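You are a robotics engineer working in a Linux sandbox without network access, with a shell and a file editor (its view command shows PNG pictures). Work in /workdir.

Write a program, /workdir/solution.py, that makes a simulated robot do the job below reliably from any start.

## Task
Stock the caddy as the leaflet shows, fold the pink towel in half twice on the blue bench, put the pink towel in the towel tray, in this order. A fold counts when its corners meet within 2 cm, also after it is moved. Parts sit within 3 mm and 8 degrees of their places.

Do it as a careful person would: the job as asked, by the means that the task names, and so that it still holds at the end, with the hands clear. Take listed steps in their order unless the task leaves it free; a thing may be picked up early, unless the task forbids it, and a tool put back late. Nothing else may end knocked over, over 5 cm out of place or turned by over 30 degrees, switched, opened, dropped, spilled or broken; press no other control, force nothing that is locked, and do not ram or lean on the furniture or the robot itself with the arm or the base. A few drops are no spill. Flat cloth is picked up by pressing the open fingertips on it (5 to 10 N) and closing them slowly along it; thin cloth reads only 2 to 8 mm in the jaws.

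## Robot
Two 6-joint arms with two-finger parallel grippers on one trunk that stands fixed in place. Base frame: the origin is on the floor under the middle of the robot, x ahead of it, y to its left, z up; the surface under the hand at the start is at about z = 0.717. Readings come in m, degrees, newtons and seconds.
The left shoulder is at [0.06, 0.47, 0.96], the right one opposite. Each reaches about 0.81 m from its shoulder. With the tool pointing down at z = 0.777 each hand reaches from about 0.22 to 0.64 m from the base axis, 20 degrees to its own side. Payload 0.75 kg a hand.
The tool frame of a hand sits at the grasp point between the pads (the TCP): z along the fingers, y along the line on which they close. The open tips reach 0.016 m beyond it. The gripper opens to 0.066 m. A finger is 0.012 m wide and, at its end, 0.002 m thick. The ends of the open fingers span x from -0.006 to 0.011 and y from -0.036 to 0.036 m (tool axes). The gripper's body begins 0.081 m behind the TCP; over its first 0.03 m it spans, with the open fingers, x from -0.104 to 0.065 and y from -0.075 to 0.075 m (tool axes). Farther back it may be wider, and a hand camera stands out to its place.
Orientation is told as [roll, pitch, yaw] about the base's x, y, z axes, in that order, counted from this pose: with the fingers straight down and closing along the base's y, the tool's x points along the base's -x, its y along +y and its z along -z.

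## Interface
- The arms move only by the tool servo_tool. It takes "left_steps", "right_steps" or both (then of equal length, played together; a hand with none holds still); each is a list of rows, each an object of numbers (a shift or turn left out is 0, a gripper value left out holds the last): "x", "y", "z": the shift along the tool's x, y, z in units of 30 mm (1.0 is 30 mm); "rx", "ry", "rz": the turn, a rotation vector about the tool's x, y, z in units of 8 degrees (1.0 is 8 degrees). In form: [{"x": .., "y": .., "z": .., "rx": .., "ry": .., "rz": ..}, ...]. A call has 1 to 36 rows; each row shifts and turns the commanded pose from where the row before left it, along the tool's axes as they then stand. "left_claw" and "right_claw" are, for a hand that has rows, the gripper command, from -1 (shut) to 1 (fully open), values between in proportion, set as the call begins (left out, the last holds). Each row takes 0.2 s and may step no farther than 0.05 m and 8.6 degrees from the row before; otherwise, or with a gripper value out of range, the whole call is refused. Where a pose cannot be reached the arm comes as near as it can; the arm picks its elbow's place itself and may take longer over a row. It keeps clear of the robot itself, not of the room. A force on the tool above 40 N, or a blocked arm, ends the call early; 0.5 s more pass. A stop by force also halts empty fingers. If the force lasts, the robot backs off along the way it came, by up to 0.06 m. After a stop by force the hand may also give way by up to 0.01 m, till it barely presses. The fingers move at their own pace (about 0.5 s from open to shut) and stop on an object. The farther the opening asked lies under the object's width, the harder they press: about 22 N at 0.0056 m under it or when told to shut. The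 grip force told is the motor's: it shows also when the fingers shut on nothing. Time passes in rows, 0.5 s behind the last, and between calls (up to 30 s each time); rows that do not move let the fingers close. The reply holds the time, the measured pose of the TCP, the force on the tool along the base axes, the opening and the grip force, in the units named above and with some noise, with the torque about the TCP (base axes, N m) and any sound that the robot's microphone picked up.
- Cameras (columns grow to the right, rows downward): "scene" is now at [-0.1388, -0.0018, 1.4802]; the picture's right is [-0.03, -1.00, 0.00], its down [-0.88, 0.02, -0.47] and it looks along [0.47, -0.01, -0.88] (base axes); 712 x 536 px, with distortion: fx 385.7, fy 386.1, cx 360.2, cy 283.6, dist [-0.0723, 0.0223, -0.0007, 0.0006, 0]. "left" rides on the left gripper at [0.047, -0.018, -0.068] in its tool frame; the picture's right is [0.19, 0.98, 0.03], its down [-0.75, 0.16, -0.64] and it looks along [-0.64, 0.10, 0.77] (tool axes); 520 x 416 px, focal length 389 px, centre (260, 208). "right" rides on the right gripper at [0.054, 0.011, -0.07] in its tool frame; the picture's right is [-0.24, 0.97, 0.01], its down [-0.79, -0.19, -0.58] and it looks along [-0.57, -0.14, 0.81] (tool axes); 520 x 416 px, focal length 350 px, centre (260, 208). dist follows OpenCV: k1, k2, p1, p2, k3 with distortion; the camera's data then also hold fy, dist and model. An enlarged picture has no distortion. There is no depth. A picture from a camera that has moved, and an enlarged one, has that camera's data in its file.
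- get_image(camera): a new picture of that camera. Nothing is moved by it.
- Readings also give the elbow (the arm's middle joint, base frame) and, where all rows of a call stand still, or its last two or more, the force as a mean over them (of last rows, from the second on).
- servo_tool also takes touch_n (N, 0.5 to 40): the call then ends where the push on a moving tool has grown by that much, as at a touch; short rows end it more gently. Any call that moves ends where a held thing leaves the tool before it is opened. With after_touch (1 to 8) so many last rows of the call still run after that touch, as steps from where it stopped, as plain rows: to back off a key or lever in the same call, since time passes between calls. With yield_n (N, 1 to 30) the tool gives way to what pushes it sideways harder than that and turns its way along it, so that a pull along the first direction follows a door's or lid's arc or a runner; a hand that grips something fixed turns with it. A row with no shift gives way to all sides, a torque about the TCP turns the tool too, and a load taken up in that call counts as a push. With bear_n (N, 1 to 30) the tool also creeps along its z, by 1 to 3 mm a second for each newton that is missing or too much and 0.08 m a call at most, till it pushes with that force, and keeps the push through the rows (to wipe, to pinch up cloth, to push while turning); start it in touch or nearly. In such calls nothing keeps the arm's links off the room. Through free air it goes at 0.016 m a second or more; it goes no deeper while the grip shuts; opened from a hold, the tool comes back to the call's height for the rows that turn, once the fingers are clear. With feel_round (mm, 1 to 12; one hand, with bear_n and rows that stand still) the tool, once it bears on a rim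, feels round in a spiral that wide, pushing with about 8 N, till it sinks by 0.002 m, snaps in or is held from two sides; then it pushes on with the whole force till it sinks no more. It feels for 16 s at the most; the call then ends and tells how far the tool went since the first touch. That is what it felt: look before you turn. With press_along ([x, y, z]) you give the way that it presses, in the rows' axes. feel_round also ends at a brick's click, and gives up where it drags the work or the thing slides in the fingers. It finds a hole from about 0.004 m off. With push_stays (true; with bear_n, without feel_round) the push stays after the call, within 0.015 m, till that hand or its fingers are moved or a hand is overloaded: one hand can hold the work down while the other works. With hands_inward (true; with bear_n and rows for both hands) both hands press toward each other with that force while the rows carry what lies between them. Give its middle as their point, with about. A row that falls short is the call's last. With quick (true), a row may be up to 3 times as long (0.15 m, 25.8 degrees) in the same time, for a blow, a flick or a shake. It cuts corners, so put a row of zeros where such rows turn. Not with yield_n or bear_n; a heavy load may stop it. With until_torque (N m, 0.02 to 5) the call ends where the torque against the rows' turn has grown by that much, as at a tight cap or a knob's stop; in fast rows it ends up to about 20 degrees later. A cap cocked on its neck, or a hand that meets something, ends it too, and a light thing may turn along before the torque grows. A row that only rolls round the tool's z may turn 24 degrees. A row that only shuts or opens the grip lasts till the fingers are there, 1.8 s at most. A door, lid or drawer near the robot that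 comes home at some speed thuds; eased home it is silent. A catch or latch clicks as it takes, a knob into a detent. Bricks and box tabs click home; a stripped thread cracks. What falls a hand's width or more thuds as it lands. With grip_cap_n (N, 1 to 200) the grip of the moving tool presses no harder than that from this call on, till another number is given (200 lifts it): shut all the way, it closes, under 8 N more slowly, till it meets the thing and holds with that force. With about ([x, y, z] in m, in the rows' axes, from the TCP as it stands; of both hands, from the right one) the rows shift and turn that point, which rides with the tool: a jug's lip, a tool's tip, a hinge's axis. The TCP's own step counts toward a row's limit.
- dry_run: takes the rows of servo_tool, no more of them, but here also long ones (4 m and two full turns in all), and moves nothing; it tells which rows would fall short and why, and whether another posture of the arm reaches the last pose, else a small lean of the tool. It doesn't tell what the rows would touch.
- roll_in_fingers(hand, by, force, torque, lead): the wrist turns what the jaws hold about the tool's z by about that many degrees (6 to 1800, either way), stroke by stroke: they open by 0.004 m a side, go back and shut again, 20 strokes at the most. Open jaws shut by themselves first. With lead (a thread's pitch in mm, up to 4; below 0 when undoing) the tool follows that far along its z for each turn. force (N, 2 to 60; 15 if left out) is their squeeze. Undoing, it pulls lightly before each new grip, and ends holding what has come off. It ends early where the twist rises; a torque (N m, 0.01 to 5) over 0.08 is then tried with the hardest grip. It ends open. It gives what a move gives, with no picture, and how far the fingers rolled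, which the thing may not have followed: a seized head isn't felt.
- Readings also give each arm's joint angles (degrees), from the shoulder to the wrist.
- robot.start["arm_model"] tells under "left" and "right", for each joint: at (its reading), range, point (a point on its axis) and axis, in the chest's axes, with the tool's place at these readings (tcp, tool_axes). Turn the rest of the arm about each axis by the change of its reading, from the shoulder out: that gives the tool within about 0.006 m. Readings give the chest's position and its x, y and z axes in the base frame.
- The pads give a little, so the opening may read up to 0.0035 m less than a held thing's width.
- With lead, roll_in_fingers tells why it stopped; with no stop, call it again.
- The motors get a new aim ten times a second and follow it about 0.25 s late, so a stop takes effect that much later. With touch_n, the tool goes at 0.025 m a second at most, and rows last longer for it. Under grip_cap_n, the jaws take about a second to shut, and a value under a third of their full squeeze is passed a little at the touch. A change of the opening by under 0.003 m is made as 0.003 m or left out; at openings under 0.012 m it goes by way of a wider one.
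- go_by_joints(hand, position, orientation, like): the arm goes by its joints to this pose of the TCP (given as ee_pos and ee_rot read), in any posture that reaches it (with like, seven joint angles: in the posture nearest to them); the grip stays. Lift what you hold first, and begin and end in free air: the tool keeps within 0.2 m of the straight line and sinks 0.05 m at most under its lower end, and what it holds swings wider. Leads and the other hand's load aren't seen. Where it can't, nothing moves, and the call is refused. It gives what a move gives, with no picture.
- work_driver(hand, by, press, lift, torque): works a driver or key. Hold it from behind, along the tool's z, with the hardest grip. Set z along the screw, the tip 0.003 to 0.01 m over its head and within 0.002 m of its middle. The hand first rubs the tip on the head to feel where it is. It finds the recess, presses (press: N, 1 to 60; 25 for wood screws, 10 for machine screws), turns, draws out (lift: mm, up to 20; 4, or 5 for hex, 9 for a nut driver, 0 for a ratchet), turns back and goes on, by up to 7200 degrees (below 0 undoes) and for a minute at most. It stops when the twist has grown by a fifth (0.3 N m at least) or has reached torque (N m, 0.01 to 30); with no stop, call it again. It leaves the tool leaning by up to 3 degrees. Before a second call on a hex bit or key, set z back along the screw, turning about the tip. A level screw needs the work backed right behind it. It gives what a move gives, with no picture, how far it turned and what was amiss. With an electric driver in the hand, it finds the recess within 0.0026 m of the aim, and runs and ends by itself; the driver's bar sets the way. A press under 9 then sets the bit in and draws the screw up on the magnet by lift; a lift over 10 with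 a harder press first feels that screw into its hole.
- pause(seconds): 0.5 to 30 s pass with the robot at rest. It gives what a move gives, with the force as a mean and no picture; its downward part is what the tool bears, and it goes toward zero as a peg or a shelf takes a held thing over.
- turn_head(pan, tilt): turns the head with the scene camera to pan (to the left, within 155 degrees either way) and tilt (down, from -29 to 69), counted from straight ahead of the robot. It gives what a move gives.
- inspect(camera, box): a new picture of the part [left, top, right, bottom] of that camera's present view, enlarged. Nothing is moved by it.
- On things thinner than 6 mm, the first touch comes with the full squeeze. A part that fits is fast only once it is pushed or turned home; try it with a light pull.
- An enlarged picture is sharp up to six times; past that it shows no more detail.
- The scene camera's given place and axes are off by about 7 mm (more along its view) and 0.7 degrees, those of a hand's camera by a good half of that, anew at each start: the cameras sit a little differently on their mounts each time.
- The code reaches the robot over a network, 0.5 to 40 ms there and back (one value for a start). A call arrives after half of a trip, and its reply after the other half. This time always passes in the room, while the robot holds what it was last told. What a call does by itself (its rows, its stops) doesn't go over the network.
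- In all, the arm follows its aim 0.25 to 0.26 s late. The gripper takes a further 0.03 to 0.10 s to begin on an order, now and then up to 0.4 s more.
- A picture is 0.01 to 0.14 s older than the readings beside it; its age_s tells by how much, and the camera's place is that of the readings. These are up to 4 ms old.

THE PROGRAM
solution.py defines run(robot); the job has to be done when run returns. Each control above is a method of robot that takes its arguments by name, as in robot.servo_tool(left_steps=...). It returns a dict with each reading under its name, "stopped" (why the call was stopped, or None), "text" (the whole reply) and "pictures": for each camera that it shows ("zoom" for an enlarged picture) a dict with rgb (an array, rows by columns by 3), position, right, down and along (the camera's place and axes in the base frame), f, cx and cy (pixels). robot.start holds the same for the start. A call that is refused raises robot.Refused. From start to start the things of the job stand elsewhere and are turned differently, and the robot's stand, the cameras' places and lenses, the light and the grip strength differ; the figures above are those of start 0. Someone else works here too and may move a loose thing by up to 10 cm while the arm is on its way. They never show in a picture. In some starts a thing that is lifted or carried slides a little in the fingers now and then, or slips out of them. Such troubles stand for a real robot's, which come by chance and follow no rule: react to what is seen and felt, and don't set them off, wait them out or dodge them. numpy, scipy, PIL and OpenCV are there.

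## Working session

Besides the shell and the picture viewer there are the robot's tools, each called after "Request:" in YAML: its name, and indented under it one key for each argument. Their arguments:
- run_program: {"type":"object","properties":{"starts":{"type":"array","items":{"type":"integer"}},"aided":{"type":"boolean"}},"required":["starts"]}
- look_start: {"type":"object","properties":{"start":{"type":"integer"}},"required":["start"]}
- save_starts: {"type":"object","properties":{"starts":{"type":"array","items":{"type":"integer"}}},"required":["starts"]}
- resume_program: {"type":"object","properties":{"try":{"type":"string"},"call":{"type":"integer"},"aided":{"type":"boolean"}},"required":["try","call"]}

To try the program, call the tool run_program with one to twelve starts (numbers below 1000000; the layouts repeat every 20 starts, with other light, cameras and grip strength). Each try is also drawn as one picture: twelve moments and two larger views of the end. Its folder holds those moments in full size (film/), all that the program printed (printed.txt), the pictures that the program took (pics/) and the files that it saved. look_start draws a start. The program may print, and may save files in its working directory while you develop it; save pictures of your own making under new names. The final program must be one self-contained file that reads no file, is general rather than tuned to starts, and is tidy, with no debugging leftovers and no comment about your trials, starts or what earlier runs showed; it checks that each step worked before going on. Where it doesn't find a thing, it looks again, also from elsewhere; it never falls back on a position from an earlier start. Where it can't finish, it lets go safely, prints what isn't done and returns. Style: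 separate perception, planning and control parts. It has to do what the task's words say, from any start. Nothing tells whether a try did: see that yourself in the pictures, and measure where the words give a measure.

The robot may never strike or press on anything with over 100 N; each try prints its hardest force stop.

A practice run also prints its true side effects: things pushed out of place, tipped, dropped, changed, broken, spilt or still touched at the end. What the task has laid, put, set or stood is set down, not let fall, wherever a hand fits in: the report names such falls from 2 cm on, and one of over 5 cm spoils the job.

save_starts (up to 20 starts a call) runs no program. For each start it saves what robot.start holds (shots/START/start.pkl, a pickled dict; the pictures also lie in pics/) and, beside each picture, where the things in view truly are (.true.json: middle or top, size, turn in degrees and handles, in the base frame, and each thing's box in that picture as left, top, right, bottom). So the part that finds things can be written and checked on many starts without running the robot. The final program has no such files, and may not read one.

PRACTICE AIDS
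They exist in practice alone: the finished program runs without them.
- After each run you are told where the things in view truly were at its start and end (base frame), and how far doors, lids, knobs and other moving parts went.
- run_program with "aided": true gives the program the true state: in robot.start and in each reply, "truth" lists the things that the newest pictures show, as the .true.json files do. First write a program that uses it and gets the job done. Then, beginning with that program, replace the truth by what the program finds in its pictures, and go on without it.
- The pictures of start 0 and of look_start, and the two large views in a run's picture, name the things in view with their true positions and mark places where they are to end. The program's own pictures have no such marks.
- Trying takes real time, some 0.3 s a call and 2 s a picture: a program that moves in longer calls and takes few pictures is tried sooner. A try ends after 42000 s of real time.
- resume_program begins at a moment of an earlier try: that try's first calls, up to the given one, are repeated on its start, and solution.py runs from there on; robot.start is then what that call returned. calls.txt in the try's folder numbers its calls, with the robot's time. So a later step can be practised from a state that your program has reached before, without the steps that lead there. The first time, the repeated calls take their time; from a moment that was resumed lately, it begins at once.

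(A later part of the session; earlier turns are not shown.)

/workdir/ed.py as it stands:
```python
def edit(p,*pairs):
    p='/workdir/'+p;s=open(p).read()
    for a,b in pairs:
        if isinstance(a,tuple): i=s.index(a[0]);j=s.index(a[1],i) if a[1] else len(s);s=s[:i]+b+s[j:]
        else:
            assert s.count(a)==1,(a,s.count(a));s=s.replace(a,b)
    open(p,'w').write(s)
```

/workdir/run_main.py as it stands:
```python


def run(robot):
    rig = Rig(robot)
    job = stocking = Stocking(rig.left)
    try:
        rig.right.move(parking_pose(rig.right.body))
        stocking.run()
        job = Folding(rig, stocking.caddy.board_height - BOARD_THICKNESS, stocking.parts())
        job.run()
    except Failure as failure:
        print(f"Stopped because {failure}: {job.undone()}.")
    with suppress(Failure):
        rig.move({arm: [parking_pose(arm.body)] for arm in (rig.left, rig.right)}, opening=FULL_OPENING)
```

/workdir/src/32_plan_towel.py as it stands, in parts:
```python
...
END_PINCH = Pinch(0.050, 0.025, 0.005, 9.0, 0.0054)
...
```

View /tmp/m.png

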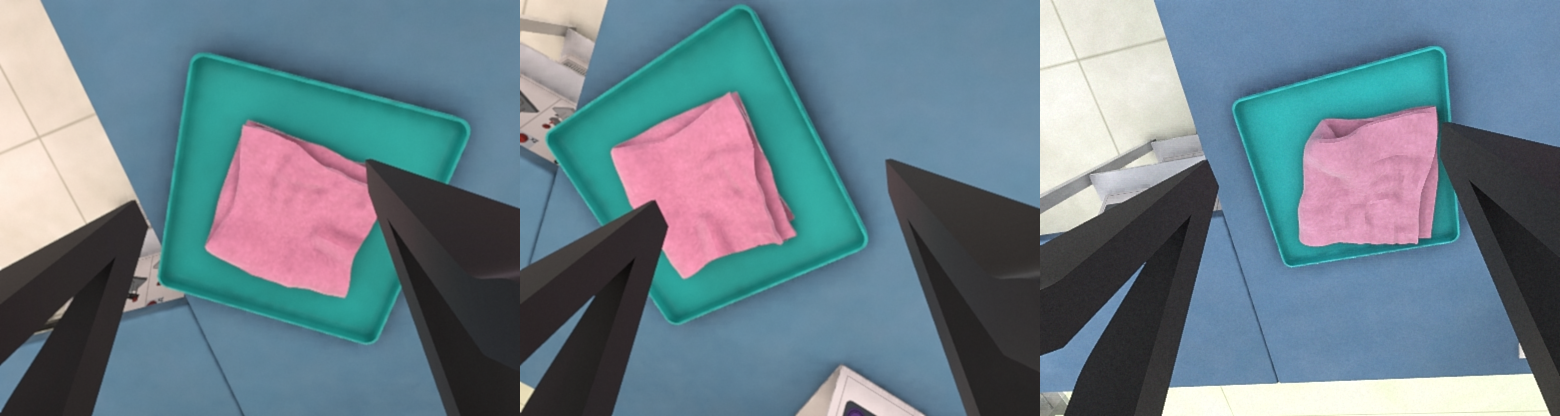

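```bash
cd /workdir && wc -l src/*.py run_main.py && cat src/32_plan_towel.py
```

```text
    20 src/00_head.py
    97 src/05_models.py
   189 src/10_geometry.py
   111 src/20_view.py
   235 src/22_calib.py
   435 src/24_parts.py
   155 src/26_towel.py
   261 src/30_plan.py
   142 src/32_plan_towel.py
   188 src/40_control.py
   352 src/50_task.py
   306 src/52_folding.py
    14 run_main.py
  2505 total

# ======================================================================
# Planning: the folds and the way into the tray
# ======================================================================

@dataclass(frozen=True)
class Pinch:
    """How an edge of the towel is pinched up: the opening, how far inside the edge the hand stands,
    the pressed layers' height, the press in newtons, and the least gap that tells a whole hold."""
    opening: float
    inset: float
    height: float
    press: float
    least_gap: float

    @property
    def flap(self):
        """The length of cloth that is gathered between the fingers."""
        return self.inset + self.opening / 2


CORNER_PINCH = Pinch(0.050, 0.018, 0.004, 7.0, 0.002)
END_PINCH = Pinch(0.050, 0.025, 0.005, 9.0, 0.0054)
SPINE_PINCH = Pinch(0.066, 0.020, 0.009, 8.0, 0.0068)
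# How far from the towel's side its corners are pinched.
CORNER_MARGIN = 0.014
# How far ahead of its middle the folded towel's right edge is pinched.
OFF_MIDDLE = {END_PINCH: 0.003, SPINE_PINCH: 0.009}
# The first fold lays its corners this far to the left, and so the upper layer a little slack: as the
# inner layer of the second fold it has the shorter way round, and would else stand out at its ends.
LAYER_LEAD = {"left": 0.0145, "right": 0.0115}
# That turns the lower layer a little, so that its far corners come to lie this much farther ahead.
CORNER_DRIFT = {"left": 0.004, "right": 0.0}
# The ways of the folds: how far the fingertips are short of their end, how far above the bench,
# and the hand's turn. The first fold's crease is stiff, and buckles in the second unless it leads.
FIRST_FOLD_WAY = ((0.115, 0.129), (0.055, 0.074), (0.0, 0.018))
SECOND_FOLD_WAY = ((0.105, 0.13, -0.5), (0.06, 0.082, -0.6), (0.013, 0.047, -0.35), (0.002, 0.034), (0.0, 0.028))
# The turn by which the finger that stands beyond a thick edge is brought down to the bench.
EDGE_ROLL = 0.07
# The gap between towel and tray that the fingers want, and the least at which they can begin.
ROOM_WANTED, LEAST_ROOM = 0.02, 0.008
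# A tray that is in the way is nudged aside by so little that it still stands in its place.
MOST_NUDGE, MOST_NUDGE_TURN = 0.035, np.radians(21)
# The rim draws the upper layers back; fingers that point the way of the drag make up for that.
DRAG_ROLL = 0.7


def layers_of(cloth):
    """In how many layers the towel lies, told by its outline; None if it lies in no plain shape."""
    for layers, size in ((1, (1, 1)), (2, (0.5, 1)), (4, (0.5, 0.5))):
        if np.abs(cloth.size - TOWEL_SIDE * np.array(size)).max() < 0.045 and cloth.fullness > 0.72:
            return layers
    return None


def tilted(T, rotation_vector):
    """The hand's pose, turned about its fingertips."""
    tips = apply(T, TIP)
    return pose(tips, turn(rotation_vector)) @ pose(-tips) @ T


def reaching(body, T, level=False, most=45):
    """The pose, its fingers leaning out as little as the arm needs to reach it.

    If the tips are to stay level, they lean only about their closing line."""
    axis = np.cross(heading(bearing(T[:3, 3] - body.chain.shoulder)), UP)
    if level:
        axis = T[:3, 1] * np.sign(T[:3, 1] @ axis)
    for spare, lean in product((0.05, 0.035, 0.02), np.radians(np.arange(0, most + 1, 3))):
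        if body.reaches(tilted(T, axis * lean), spare):
            return tilted(T, axis * lean)
    raise Failure("a place is out of reach")


def rolled(body, T):
    """The pose, its fingers pointing to its right as far as a drag wants and the arm allows."""
    for roll, lean in product(np.linspace(DRAG_ROLL, 0.0, 8), (0.0, 0.08, 0.16)):
        hand = tilted(tilted(T, roll * T[:3, 0]), -lean * T[:3, 1])
        if body.reaches(hand, 0.04):
            return hand
    return reaching(body, T)


def fold_way(body, end, yaw, way, stations):
    """Hand poses that bring the fingertips, station by station, to the end of a fold that goes this way."""
    def hand(short, above, turned=0.0):
        return reaching(body, tips_at(end - short * way + UP * above, yaw + turned))

    return [hand(*station) for station in stations]


def second_fold_end(cloth, pinched, corner, gap):
    """Where the fingertips have to let go, so that the upper corners fall on this lower one.

    The more cloth is bunched in the jaws, and the farther the lower half has swung ahead, the
    shorter they fall."""
    margin = cloth.size[0] / 2 - OFF_MIDDLE[END_PINCH] - 0.004
    swung = (corner - pinched) @ cloth.ahead - margin
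    return corner - margin * cloth.ahead - (END_PINCH.flap + 0.007 - 1.15 * gap - 0.4 * swung) * cloth.left


def opened(T, opening):
    """The pose, lifted so that neither fingertip sinks as a leaning hand opens so far."""
    return shifted(T, UP * abs(T[2, 1]) * opening / 2)


def right_side(cloth, as_far_as):
    """Points along the open towel's right side, from its near end to this share of its length."""
    return apply(cloth.frame, [[(share - 0.5) * TOWEL_SIDE, -cloth.size[1] / 2, 0]
                               for share in np.linspace(-0.05, as_far_as, 30)])


def room_beside(cloth, tray):
    """The gap between the tray and the open towel's near half, where the fingers have to work."""
    return tray.distance_to(right_side(cloth, 0.53)).min()


def nudge_clear_of(cloth, tray):
    """The least motion of the tray that makes room beside the towel, as far as the tray may be moved."""
    side = right_side(cloth, 1.0)

    def motion(shift, angle):
        return pose(tray.middle - shift * cloth.left, turn(UP * angle)) @ pose(-tray.middle)

    def merit(how):
        room = tray.distance_to(apply(inverse(motion(*how)), side)).min()
        return min(room, ROOM_WANTED + 0.01) - 0.3 * how[0] - 0.02 * abs(how[1])

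    return motion(*max(product(np.linspace(0, MOST_NUDGE, 8), np.linspace(-1, 1, 15) * MOST_NUDGE_TURN),
                       key=merit))


def way_into_tray(body, spine, bundle, tray, floor):
    """Hand poses that draw the folded towel by its spine over the rim, to lie square in the tray."""
    straight = bearing(tray.middle - bundle.middle) + np.pi / 2
    yaw = straight + wrap(tray.yaw - straight, np.pi / 2)
    way = heading(yaw - np.pi / 2)
    end = at_height(tray.middle, floor) + 0.039 * way + OFF_MIDDLE[SPINE_PINCH] * heading(yaw)
    stations = ((spine + UP * 0.052, bundle.yaw), (spine + 0.02 * way + UP * 0.058, bundle.yaw),
                (end - 0.08 * way + UP * 0.052, yaw), (end - 0.02 * way + UP * 0.042, yaw),
                (end + UP * 0.028, yaw))
    return [rolled(body, tips_at(point, turned)) for point, turned in stations]
```

```bash
cd /workdir && cat src/52_folding.py run_main.py mkfinal.py build.sh
```

```text
# Looks at the open towel: the target beside its middle, then distance, yaw, lean and roll.
LEFT_TOWEL_LOOKS = ((0, 0, 0.42, -75, 10, 0), (-0.1, 0.1, 0.30, -10, -20, 0),
                    (0.15, 0.15, 0.30, -30, 15, 0), (-0.1, -0.1, 0.35, -60, 15, 0))
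RIGHT_TOWEL_LOOKS = ((0, 0, 0.40, 10, -15, 0), (-0.1, -0.15, 0.28, -30, -20, 0),
                     (-0.15, -0.05, 0.28, 70, -10, 0), (0.15, -0.15, 0.26, 30, 20, 0),
                     (0.1, 0.1, 0.42, 45, 20, -15), (-0.15, 0.15, 0.30, 70, 20, 0),
                     (0, 0, 0.36, 100, 5, 15), (-0.05, -0.1, 0.33, 35, -30, -10))
FULL_GRIP = 200
MOST_TOWEL_SETBACKS = 6


class Folding:
    """Folds the towel, first away from the robot with both hands, then to the left with the right
    hand, which also draws it into the tray."""

    def __init__(self, rig, bench, parts):
        self.rig, self.left, self.right = rig, rig.left, rig.right
        self.bench, self.parts = bench, parts
        self.cloth = self.tray = None
        self.nudged = False

    def run(self):
        self.measure()
        setbacks = 0
        while step := self.next_step():
            try:
                step()
                if self.next_step() == step:
                    raise Failure("the towel did not follow the hand")
            except Failure as failure:
                note("FAIL", failure)
                self.let_go()
                setbacks += 1
                if setbacks > MOST_TOWEL_SETBACKS:
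                    raise
                self.find_cloth(2)
                self.find_tray()

    def next_step(self):
        """What is to be done with the towel as it was last seen; None if it lies folded in the tray."""
        layers = layers_of(self.cloth)
        if layers is None:
            raise Failure("the towel lies crumpled")
        if layers == 4 and self.tray.distance_to(self.cloth.points).max() < 0.008:
            return None
        if layers == 1 and not self.nudged and room_beside(self.cloth, self.tray) < LEAST_ROOM:
            return self.make_room
        return {1: self.fold_away, 2: self.fold_left, 4: self.put_in_tray}[layers]

    def undone(self):
        folded = self.cloth is not None and layers_of(self.cloth) == 4
        return "the towel is not " + ("" if folded else "folded and not ") + "in the tray"

    def let_go(self):
        """Lays down what the hands still hold, and takes them out of the way."""
        low = {arm: [shifted(arm.where(), UP * min(self.bench + 0.03 - apply(arm.where(), TIP)[2], 0.0))]
               for arm in (self.left, self.right) if arm.opening() < 0.06}
        if low:
            self.rig.move(low, 0.06)
            self.rig.grip(low, 0.04, rest=3)
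            self.rig.move({arm: [shifted(T, UP * 0.1)] for arm, [T] in low.items()}, 0.07, opening=FULL_OPENING)
        self.left.move(parking_pose(self.left.body))

    def look_at(self, arm, target, *how):
        view = look_at(arm, target, *how, self.bench + 0.13)
        view.clear = view.beside(self.parts)
        return view

    def survey(self, arm, likeness, near, above):
        """The whole outline of the towel or the tray, from as many looks as that takes."""
        target, views, outline = at_height(near, self.bench + above), [], None
        elsewhere = target + 0.16 * circle(5)
        for count in range(7):
            outward = np.degrees(bearing(target - arm.body.chain.shoulder))
            views.append(self.look_at(arm, target, 0.36, outward + (-35, 30, 0)[count % 3], -22, 0))
            outline = Chart(views, target[2]).outline(likeness)
            if outline is None:
                target = elsewhere[count % 5]
            elif len(outline.unseen) > 10:
                target = outline.unseen[len(outline.unseen) // 2]
            elif count:
                break
            else:
                target = outline.middle
        if outline is None:
            raise Failure("the towel or its tray was not found")
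        note("survey", len(views), mm(outline.middle), mm(outline.size), np.degrees(outline.yaw), outline.fullness)
        return outline

    def find_cloth(self, layers):
        self.cloth = self.survey(self.right, pinkness, self.cloth.middle, 0.003 * layers)

    def find_tray(self):
        near = self.tray.middle if self.tray else self.cloth.middle - 0.32 * self.cloth.left
        self.tray = self.survey(self.right, tealness, near, TRAY_RIM)

    def measure(self):
        """Finds the towel with the left arm, and calibrates the right arm on its corners."""
        left, right, level = self.left, self.right, self.bench + 0.003
        between_arms = (left.body.chain.shoulder + right.body.chain.shoulder) / 2 + [0.4, 0.05, 0]
        for aside in (0.0, 0.025, -0.025):
            cloth = self.survey(left, pinkness, between_arms, 0.003)
            theirs = [self.look_at(left, apply(cloth.frame, [x, y + aside, 0]), *how)
                      for x, y, *how in LEFT_TOWEL_LOOKS]
            left.move(parking_pose(left.body))
            colours = bench_colour(theirs[0]), bench_colour(self.look_at(right, cloth.middle, 0.4, 40, -5, 0))
            if all(colour is not None for colour in colours):
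                right.balance = right.balance * colours[0] / colours[1]
            views = [self.look_at(right, apply(cloth.frame, [x, y + aside, 0]), *how)
                     for x, y, *how in RIGHT_TOWEL_LOOKS]
            if calibrate_on_towel(right.body, views, theirs, cloth):
                self.cloth = Chart(views, level).outline(pinkness)
                KEEP.update(left=left.body.errors, right=right.body.errors, right_balance=right.balance, bench=self.bench)
                return self.find_tray()
        raise Failure("the towel could not be measured")

    def make_room(self):
        """Takes the tray by its right wall and slides it a little away from the towel."""
        arm, tray = self.right, self.tray
        wall = at_height(tray.middle, self.bench + 0.010) - (tray.size[1] / 2 - 0.004) * tray.left
        hand = reaching(arm.body, tips_at(wall, tray.yaw))
        aside = nudge_clear_of(self.cloth, tray) @ hand
        arm.move(shifted(hand, UP * 0.08), opening=0.04)
        if not arm.lower(hand, (0.03, 0.012, 0.0)):
            raise Failure("the fingers met the tray's rim")
        arm.grip(0.0, rest=5, grip_cap_n=FULL_GRIP)
        note("wall gap", arm.opening(), mm(aside[:3, 3] - hand[:3, 3]), np.degrees(yaw_of(aside) - yaw_of(hand)), mm(room_beside(self.cloth, tray)))
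        if arm.opening() < 0.001:
            raise Failure("the tray is not in the hand")
        self.nudged = True
        arm.move(*(between(hand, aside, share) for share in np.linspace(0.1, 1, 10)), speed=0.03, free=False)
        arm.grip(0.04, rest=3)
        arm.move(shifted(aside, UP * 0.08), speed=0.08)
        arm.grip(FULL_OPENING)
        self.find_tray()
        self.find_cloth(1)
        note("room gap", mm(room_beside(self.cloth, self.tray)))

    def check_hold(self, arms, least_gap=CORNER_PINCH.least_gap):
        if any(arm.opening() < least_gap for arm in arms):
            raise Failure("the towel is not in the hand")

    def pinch(self, hands, pinch, inward=np.zeros(3)):
        """Presses the open fingertips on the cloth at these poses, and shuts them slowly along it."""
        def lifted(height):
            return {arm: [shifted(hand, UP * height)] for arm, hand in hands.items()}

        for height, speed in ((0.05, 0.12), (0.02, 0.06), (0.007, 0.03)):
            self.rig.move(lifted(height), speed, opening=pinch.opening, grip_cap_n=FULL_GRIP)
        self.rig.move(lifted(0.0), 0.03, rest=2, pushes=dict.fromkeys(hands, pinch.press))
        for _ in range(2):
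            lacking = {arm: np.clip(pinch.press - arm.read("force")[2], 0.0, 4.0) for arm in hands}
            note("press", [(arm.read("force")[2], mm(apply(arm.where(), TIP) - apply(hands[arm], TIP))) for arm in hands])
            if max(lacking.values()) < 1.0:
                break
            self.rig.play({arm: [arm.harder(lacking[arm])] * 3 for arm in hands}, None)
        pressing, step = {arm: arm.command for arm in hands}, pinch.opening / 16 * inward
        for share, steps in ((0.75, (1, 2)), (0.5, (3, 4)), (0.25, (5, 6)), (0.0, (6, 6))):
            self.rig.play({arm: [shifted(pressing[arm], n * step) for n in steps] for arm in hands},
                          share * pinch.opening)
        note("closed", [(arm.read("force")[2], mm(apply(arm.where(), TIP) - apply(hands[arm], TIP))) for arm in hands])
        hands = {arm: shifted(hand, 6 * step) for arm, hand in hands.items()}
        self.rig.move(lifted(0.015), 0.03, rest=2, opening=0.0)
        note("gap", [arm.opening() for arm in hands])
        self.check_hold(hands, pinch.least_gap)

    def carry(self, stops, speed=0.06, rest=1):
        """Takes the held cloth through the stops, one at a time."""
        for poses in zip(*stops.values()):
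            for _ in range(2):
                whole = self.rig.move({arm: [T] for arm, T in zip(stops, poses)}, speed, rest)
                self.check_hold(stops)
                if whole:
                    break

    def edge_in(self, view, layers, expected, way, band=0.012):
        """Where a view shows the towel's edge that faces this way near this point, or None."""
        expected = at_height(expected, self.bench + CLOTH_THICKNESS * layers)
        outline = Chart([view], expected[2]).outline(pinkness, expected)
        edge = outline.edge(expected, way, band) if outline else None
        return at_height(edge, self.bench) if outline and outline.shows(edge) else None

    def confirm_edge(self, view, layers, expected, way, band=0.012):
        edge = self.edge_in(view, layers, expected, way, band)
        if edge is None or flat_distance(edge, expected) > 0.018:
            raise Failure("the towel is not where it was")
        return edge

    def far_corner_offset(self, arm, expected, outward):
        """How far ahead of this point, and to its left, the corner lies that trails on the bench.

        The second is None where the hanging cloth hides it."""
        view, ahead = arm.look(), self.cloth.ahead
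        edges = [(self.edge_in(view, 1, expected - along * outward, ahead), along)
                 for along in (0.025, 0.05, 0.075, 0.1)]
        beyond = np.median([0.0] + [(edge - expected) @ ahead - 0.07 * along
                                    for edge, along in edges if edge is not None])
        side = self.edge_in(view, 1, expected + (beyond - 0.012) * ahead, outward, 0.006)
        if side is None or abs((side - expected) @ outward) > 0.025:
            return beyond, None
        return beyond, (side - expected) @ self.cloth.left + 0.001

    def fold_away(self):
        cloth, pinch = self.cloth, CORNER_PINCH
        ahead, sides = cloth.ahead, {self.left: 1, self.right: -1}
        yaws = {arm: cloth.yaw - side * np.pi / 2 for arm, side in sides.items()}
        corners = dict(zip(sides, cloth.corners))
        over = {arm: corners[arm] + 0.015 * ahead + 0.05 * side * cloth.left for arm, side in sides.items()}
        self.rig.move({arm: [tips_at(over[arm] + UP * 0.13, yaws[arm])] for arm in sides},
                      rest=4, opening=FULL_OPENING)
        points = {}
        for arm, side in sides.items():
            view, outward = arm.look(), side * cloth.left
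            front = self.confirm_edge(view, 1, corners[arm] - 0.025 * outward, -ahead)
            corner = self.confirm_edge(view, 1, front + 0.025 * (ahead + outward), outward) - 0.025 * ahead
            note("corner", mm(corner - corners[arm]), mm(corner - tc()[(1 - side) // 2]))
            points[arm] = corner + pinch.inset * ahead - CORNER_MARGIN * outward
        hands = {arm: tips_at(points[arm] + UP * pinch.height, yaws[arm]) for arm in sides}
        self.pinch(hands, pinch)
        aside = np.clip(ROOM_WANTED - room_beside(cloth, self.tray), 0.0, 0.03) * cloth.left
        lifts = aside + 0.05 * ahead + UP * 0.1, aside + 0.02 * ahead + UP * 0.21
        self.carry({arm: [shifted(hands[arm], lift) for lift in lifts] for arm in sides}, 0.08, 3)
        expected = {arm: points[arm] + aside + 0.121 * ahead + side * CORNER_MARGIN * cloth.left
                    for arm, side in sides.items()}
        offsets = {arm: self.far_corner_offset(arm, expected[arm], side * cloth.left)
                   for arm, side in sides.items()}
        seen = [left for _, left in offsets.values() if left is not None] or [-0.003]
        ends = {}
        for arm, side in sides.items():
            beyond, left = offsets[arm]
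            corner = expected[arm] + beyond * ahead + (seen[0] if left is None else left) * cloth.left
            note("far", mm(beyond), left, mm((corner - tc()[(5 + side) // 2]) @ cloth.frame[:3, :3]))
            ends[arm] = (corner + (CORNER_DRIFT[arm.side] - pinch.flap) * ahead
                         + (LAYER_LEAD[arm.side] - side * CORNER_MARGIN) * cloth.left)

        def way(*stations):
            return {arm: fold_way(arm.body, ends[arm], yaws[arm], ahead, stations) for arm in sides}

        self.carry(way(*FIRST_FOLD_WAY))
        self.rig.move(way(FIRST_FOLD_WAY[-1]), rest=4, opening=0.04)
        self.rig.move(way((0.0, 0.13)), 0.07, opening=FULL_OPENING)
        note("FOLD1", mm((tc()[[0, 1]] - tc()[[3, 2]]) @ cloth.frame[:3, :3]))
        self.left.move(parking_pose(self.left.body))
        self.find_cloth(2)

    def pinch_right_edge(self, pinch, layers):
        """Pinches the middle of the cloth's right edge; the point on the bench where that was."""
        arm, cloth = self.right, self.cloth
        expected = at_height(cloth.edge(cloth.middle + OFF_MIDDLE[pinch] * cloth.ahead, -cloth.left), self.bench)
        arm.move(reaching(arm.body, tips_at(expected - 0.06 * cloth.ahead + UP * 0.11, cloth.yaw)),
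                 rest=4, opening=FULL_OPENING)
        edge = self.confirm_edge(arm.look(), layers, expected, -cloth.left, 0.03)
        note("edge", mm((edge - expected) @ cloth.left), mm((edge - tc()[2]) @ cloth.frame[:3, :3]))
        point = edge + pinch.inset * cloth.left
        hand = tilted(tips_at(point + UP * pinch.height, cloth.yaw), EDGE_ROLL * cloth.ahead)
        gathered = 0.4 * pinch.opening * cloth.left
        hand = shifted(reaching(arm.body, shifted(hand, gathered), level=True), -gathered)
        self.pinch({arm: hand}, pinch, cloth.left)
        return point

    def trailing_corner(self, expected):
        """Where the left camera sees the far corner of the lifted strip's left end."""
        ahead, left = self.cloth.ahead, self.cloth.left
        for how in ((0.4, -70, 8, 0), (0.36, -55, 15, 0), (0.44, -85, 8, 0)):
            view = self.look_at(self.left, expected - 0.075 * ahead, *how)
            end = self.edge_in(view, 2, expected - 0.045 * ahead, left, 0.03)
            side = None if end is None else self.edge_in(view, 2, end - 0.02 * left + 0.045 * ahead, ahead)
            if side is not None:
                return side + 0.02 * left
        return expected

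    def fold_left(self):
        arm, cloth = self.right, self.cloth
        point = self.pinch_right_edge(END_PINCH, 2)
        self.carry({arm: fold_way(arm.body, point, cloth.yaw, cloth.left, ((-0.04, 0.105), (0.0, 0.185)))},
                   0.08, 3)
        far = self.trailing_corner(point + 0.145 * cloth.left + 0.075 * cloth.ahead)
        note("end", mm((far - tc()[[0, 3]]) @ cloth.left), mm((far - tc()[[0, 3]]) @ cloth.ahead), mm((tc()[3] - point) @ cloth.frame[:3, :3]))
        end = second_fold_end(cloth, point, far, arm.opening())

        def way(*stations):
            return fold_way(arm.body, end, cloth.yaw, cloth.left, stations)

        self.carry({arm: way(*SECOND_FOLD_WAY)})
        # The finger behind the gathered end stays in its place, so that the end can only fall forward.
        half, whole, *away = way((-0.0145, 0.028), (-0.029, 0.028), (-0.06, 0.036), (-0.07, 0.12))
        for hand, opening in ((half, 0.037), (whole, FULL_OPENING)):
            arm.move(opened(hand, opening), speed=0.04, rest=0, opening=opening)
        arm.move(*(opened(hand, FULL_OPENING) for hand in away), speed=0.05)
        note("FOLD2", gap4(cloth.ahead))
        self.left.move(parking_pose(self.left.body))
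        self.find_cloth(4)

    def put_in_tray(self):
        arm = self.right
        self.find_tray()
        point = self.pinch_right_edge(SPINE_PINCH, 3)
        stops = way_into_tray(arm.body, point, self.cloth, self.tray, self.bench + TRAY_FLOOR)
        self.carry({arm: stops}, 0.05)
        arm.grip(0.05, rest=4)
        arm.move(reaching(arm.body, shifted(stops[-1], UP * 0.1)), speed=0.06, opening=FULL_OPENING)
        note("LAID", gap4(heading(yaw_of(stops[-1]))))
        self.cloth = self.survey(arm, pinkness, self.tray.middle, 0.016)
        note("in tray", mm(apply(inverse(pose(self.tray.middle, turn(UP * yaw_of(stops[-1])))), self.cloth.middle)), mm(self.tray.distance_to(self.cloth.points).max()))



def run(robot):
    rig = Rig(robot)
    job = stocking = Stocking(rig.left)
    try:
        rig.right.move(parking_pose(rig.right.body))
        stocking.run()
        job = Folding(rig, stocking.caddy.board_height - BOARD_THICKNESS, stocking.parts())
        job.run()
    except Failure as failure:
        print(f"Stopped because {failure}: {job.undone()}.")
    with suppress(Failure):
        rig.move({arm: [parking_pose(arm.body)] for arm in (rig.left, rig.right)}, opening=FULL_OPENING)
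"""Builds the final solution.py: the sources without the development lines."""
import glob,re,ast,builtins
parts=[]
for f in sorted(glob.glob('src/*.py'))+['run_main.py']:
    parts.append('\n'.join(l.rstrip() for l in open(f) if not re.match(r'\s*(note\(|KEEP)',l)).strip('\n'))
s=re.sub(r'\n{4,}','\n\n\n','\n\n\n'.join(parts))+'\n'
assert not re.search(r'\b(note|KEEP|_SPY|tc|mm|gap4|truth|open)\b[(\[.]',s.replace('sinks as a leaning hand opens',''))
open('solution.py','w').write(s);open('tmp/final.py','w').write(s)
t=ast.parse(s);loads={n.id for n in ast.walk(t) if isinstance(n,ast.Name) and isinstance(n.ctx,ast.Load)};attrs={n.attr for n in ast.walk(t) if isinstance(n,ast.Attribute) and isinstance(n.ctx,ast.Load)}
defs={n.name for n in ast.walk(t) if isinstance(n,(ast.FunctionDef,ast.ClassDef))}|{(a.asname or a.name) for n in ast.walk(t) if isinstance(n,(ast.Import,ast.ImportFrom)) for a in n.names}
stores={n.id for n in ast.walk(t) if isinstance(n,ast.Name) and isinstance(n.ctx,ast.Store)}|{n.arg for n in ast.walk(t) if isinstance(n,ast.arg)}|{n.name for n in ast.walk(t) if isinstance(n,ast.ExceptHandler)}
print('unused',sorted(x for x in (defs|stores)-loads-attrs-{'_','run',None}));print('undefined',loads-defs-stores-set(dir(builtins)))
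for f in ast.walk(t):
    if isinstance(f,ast.FunctionDef):
        L={n.id for n in ast.walk(f) if isinstance(n,ast.Name) and isinstance(n.ctx,ast.Load)};S={n.id for n in ast.walk(f) if isinstance(n,ast.Name) and isinstance(n.ctx,ast.Store)}|{a.arg for a in f.args.args}
        if S-L-{'_','self'}: print('unused in',f.name,S-L-{'_','self'})
print(s.count('\n'),'lines; long:',[i+1 for i,l in enumerate(s.split('\n')) if len(l)>115])
#!/bin/bash
# usage: build.sh [extra experiment file]
cd /workdir; cat src/*.py $1 devhook.py > solution.py; python3 -m py_compile solution.py
```

```bash
cd /workdir && cat > /tmp/e.py <<'E'
from ed import edit
edit('src/32_plan_towel.py',("(END_PINCH.flap + 0.007 - 1.15 * gap - 0.4 * swung)","(END_PINCH.flap + 0.008 - 1.15 * gap - 0.25 * swung)"))
E
PYTHONPATH=. python3 /tmp/e.py; python3 mkfinal.py; cat src/00_head.py src/05_models.py; ls; ls runs 2>/dev/null | tail -5
```

```text
unused ['__init__']
undefined set()
2474 lines; long: []
"""Stock the hygiene caddy, fold the pink towel twice and lay it in the towel tray."""

from collections import Counter
from contextlib import suppress
from copy import copy
from dataclasses import dataclass, replace
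from functools import lru_cache
from itertools import combinations, product

import cv2
import numpy as np
from scipy import ndimage
from scipy.optimize import least_squares
from scipy.spatial.transform import Rotation



class Failure(Exception):
    """A step of the job could not be done."""

# ======================================================================
# Shapes of the gripper and of the things (metres; the caddy and its
# parts share one scale, which is measured at each start)
# ======================================================================

# The point midway between the fingertips' ends, in the tool frame.
TIP = np.array([0.0033, 0.0, 0.0163])
# Sections of a finger: distance behind its end, x from and to, y from and to beyond the opening.
FINGER_SECTIONS = ((0.0, -0.0016, 0.0083, 0.0, 0.0018),
                   (0.041, -0.0160, 0.0240, 0.004, 0.0200),
                   (0.058, -0.0230, 0.0330, 0.006, 0.0260),
                   (0.070, -0.0270, 0.0330, 0.007, 0.0270))
# Edges of a finger's outline as its camera sees it, with the finger on their one side.
FINGER_OUTLINE = (((0.0143, 0.0151, -0.0137), (0.0083, 0.00174, 0.0163)),
                  ((0.0083, -0.0001, 0.0163), (-0.0016, -0.0001, 0.0163)),
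                  ((-0.0016, -0.0001, 0.0163), (-0.01213, 0.00284, -0.0137)))
# The gripper's body: boxes in the tool frame, from corner to corner.
GRIPPER_BOXES = (((-0.040, -0.075, -0.111), (0.040, 0.075, -0.081)),
                 ((-0.104, -0.024, -0.150), (0.000, 0.024, -0.085)))
FULL_OPENING = 0.066
# How far the joints' readings and a camera's told mount may be off.
JOINT_SPREAD = np.radians([1.0, 0.5, 0.5, 4.0, 1.5, 3.0])
MOUNT_SPREAD = np.array([0.004, 0.004, 0.005, 0.007, 0.007, 0.007])

# Pixels by which a soft lens widens a line.
BLUR_ALLOWANCE = 1.2
# Hue and its tolerance, in degrees.
HUES = {"blue": (220, 22), "green": (142, 28), "red": (2, 13), "yellow": (51, 13),
        "orange": (27, 11), "purple": (264, 22)}
# The grey to which a camera's picture of the board is balanced.
BOARD_GREY = np.array([125.0, 128.0, 130.0])
BOARD_THICKNESS = 0.008
TOWEL_SIDE, CLOTH_THICKNESS = 0.31, 0.004
TRAY_FLOOR, TRAY_RIM = 0.004, 0.019

# The caddy's frame: the middle of its top, x from its front to its back, y to its left.
CADDY_SIZE = np.array([0.120, 0.230, 0.024])
# Rings round the holes: colour, x, y, radius.
RINGS = (("blue", 0.02381, 0.07878, 0.02806), ("green", 0.02742, 0.01459, 0.02306),
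         ("red", 0.02994, -0.03959, 0.01756), ("yellow", 0.03037, -0.08676, 0.01405),
         ("orange", -0.03505, 0.04113, 0.01557), ("orange", -0.03468, 0.00097, 0.01557),
         ("purple", -0.03229, -0.04218, 0.01907), ("purple", -0.03187, -0.08835, 0.01907))
RING_CENTRES = np.array([[x, y, 0.0] for _, x, y, _ in RINGS])
HOLES = (*(ring[:3] for ring in RINGS), ("white", -0.03845, 0.08526))
HOLE_DEPTH = 0.016
# The board reaches at least this far before the caddy's middle, and is as wide as the caddy.
BOARD_FRONT = 0.27


@dataclass(frozen=True)
class Kind:
    """A kind of part.

    Its profile runs from the foot up: height and radius in millimetres, and what the side
    shows below that height. The radius is laid round a core rectangle with these half sides.
    A mark (sand, lettering) tells two like ends apart: its heights and its tint."""
    name: str
    colour: str
    count: int
    grip_height: float
    profile: tuple
    core: tuple = (0, 0)
    bore: float = 0
    mark: tuple = ()

    @property
    def radius(self):
        return self.profile[2][1]


PAINT, LABEL, GLASS = 1, 0, 2
TUB = Kind("polish tub", "green", 1, 24, (
    (0, 18.5, PAINT), (1.3, 19.8, PAINT), (7.5, 20.2, PAINT), (25.3, 20.2, LABEL),
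    (40.6, 19.8, PAINT), (42, 18.5, PAINT)))
BEAKER = Kind("mouthwash beaker", "blue", 1, 53, (
    (0, 23.5, PAINT), (1.5, 25, PAINT), (72, 25, PAINT)), bore=23)
TUBE = Kind("microbrush tube", "yellow", 1, 46, (
    (0, 9.5, PAINT), (1.4, 11, PAINT), (19.4, 11.2, PAINT), (43.6, 11.2, LABEL),
    (62.5, 10.9, PAINT), (64, 9.5, PAINT)))
TIMER = Kind("brushing timer", "red", 1, 54, (
    (0, 13.5, PAINT), (1, 14.5, PAINT), (8.4, 14.5, PAINT), (35, 14.5, GLASS),
    (61.6, 14.5, LABEL), (68.2, 14.5, PAINT), (70, 13, PAINT)), mark=((14, 28), (0, 1, -1)))
BOTTLE = Kind("varnish bottle", "orange", 2, 30, (
    (0, 11, PAINT), (1.3, 12.2, PAINT), (9.7, 12.6, PAINT), (29, 12.6, LABEL), (41.1, 12.3, PAINT),
    (43, 11.2, PAINT), (43, 8.4, PAINT), (58.2, 8.4, PAINT), (60, 6.6, PAINT)))
FLOSS = Kind("floss dispenser", "white", 1, 29, (
    (0, 1, PAINT), (2, 2.5, PAINT), (44.3, 2.5, PAINT), (46, 1.2, PAINT)),
    core=(6.5, 17.5), mark=((28, 32), (-1, 1, 0)))
POT = Kind("mixing pot", "purple", 2, 23, (
    (0, 14.5, PAINT), (1.2, 16, PAINT), (36, 16, PAINT)), bore=14)
LEAFLET_STEPS = ((TUB, BEAKER), (TUBE, TIMER), (BOTTLE, FLOSS), (POT,))
KINDS = {kind.colour: kind for step in LEAFLET_STEPS for kind in step}

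# Roughly the bench's height, as the task tells it; only a first guess for the search.
TOLD_BENCH_HEIGHT = 0.717


__pycache__
allpics.py
an1.py
an10.py
an13.py
an14.py
an15.py
an16.py
an17.py
an18.py
an19.py
an2.py
an20.py
an21.py
an22.py
an23.py
an24.py
an25.py
an26.py
an27.py
an28.py
an29.py
an3.py
an30.py
an31.py
an32.py
an33.py
an34.py
an35.py
an36.py
an37.py
an38.py
an39.py
an4.py
an40.py
an41.py
an42.py
an43.py
an44.py
an45.py
an46.py
an47.py
an48.py
an5.py
an50.py
an6.py
an7.py
an8.py
an9.py
build.sh
cache.py
calls.py
chk_tray.py
dev.py
devhook.py
ed.py
ex1.py
ex10.py
ex11.py
ex12.py
ex13.py
ex14.py
ex15.py
ex16.py
ex17.py
ex18.py
ex19.py
ex2.py
ex20.py
ex3.py
ex4.py
ex5.py
ex6.py
ex7.py
ex8.py
ex9.py
exbase.py
exc.py
exf1.py
exf2.py
lib.py
m2.py
m3.py
m4.py
mkf2.py
mkfinal.py
mkres.py
mkres3.py
mkres4.py
mont.py
pics
pics.py
plot.py
replay.py
ringdev.py
run_main.py
runs
shots
solution.py
src
st.sh
start0
tl.py
tmp
tw.sh
var.py
zooms.py
074_start64
074_start71
074_start77
074_start86
074_start87
```

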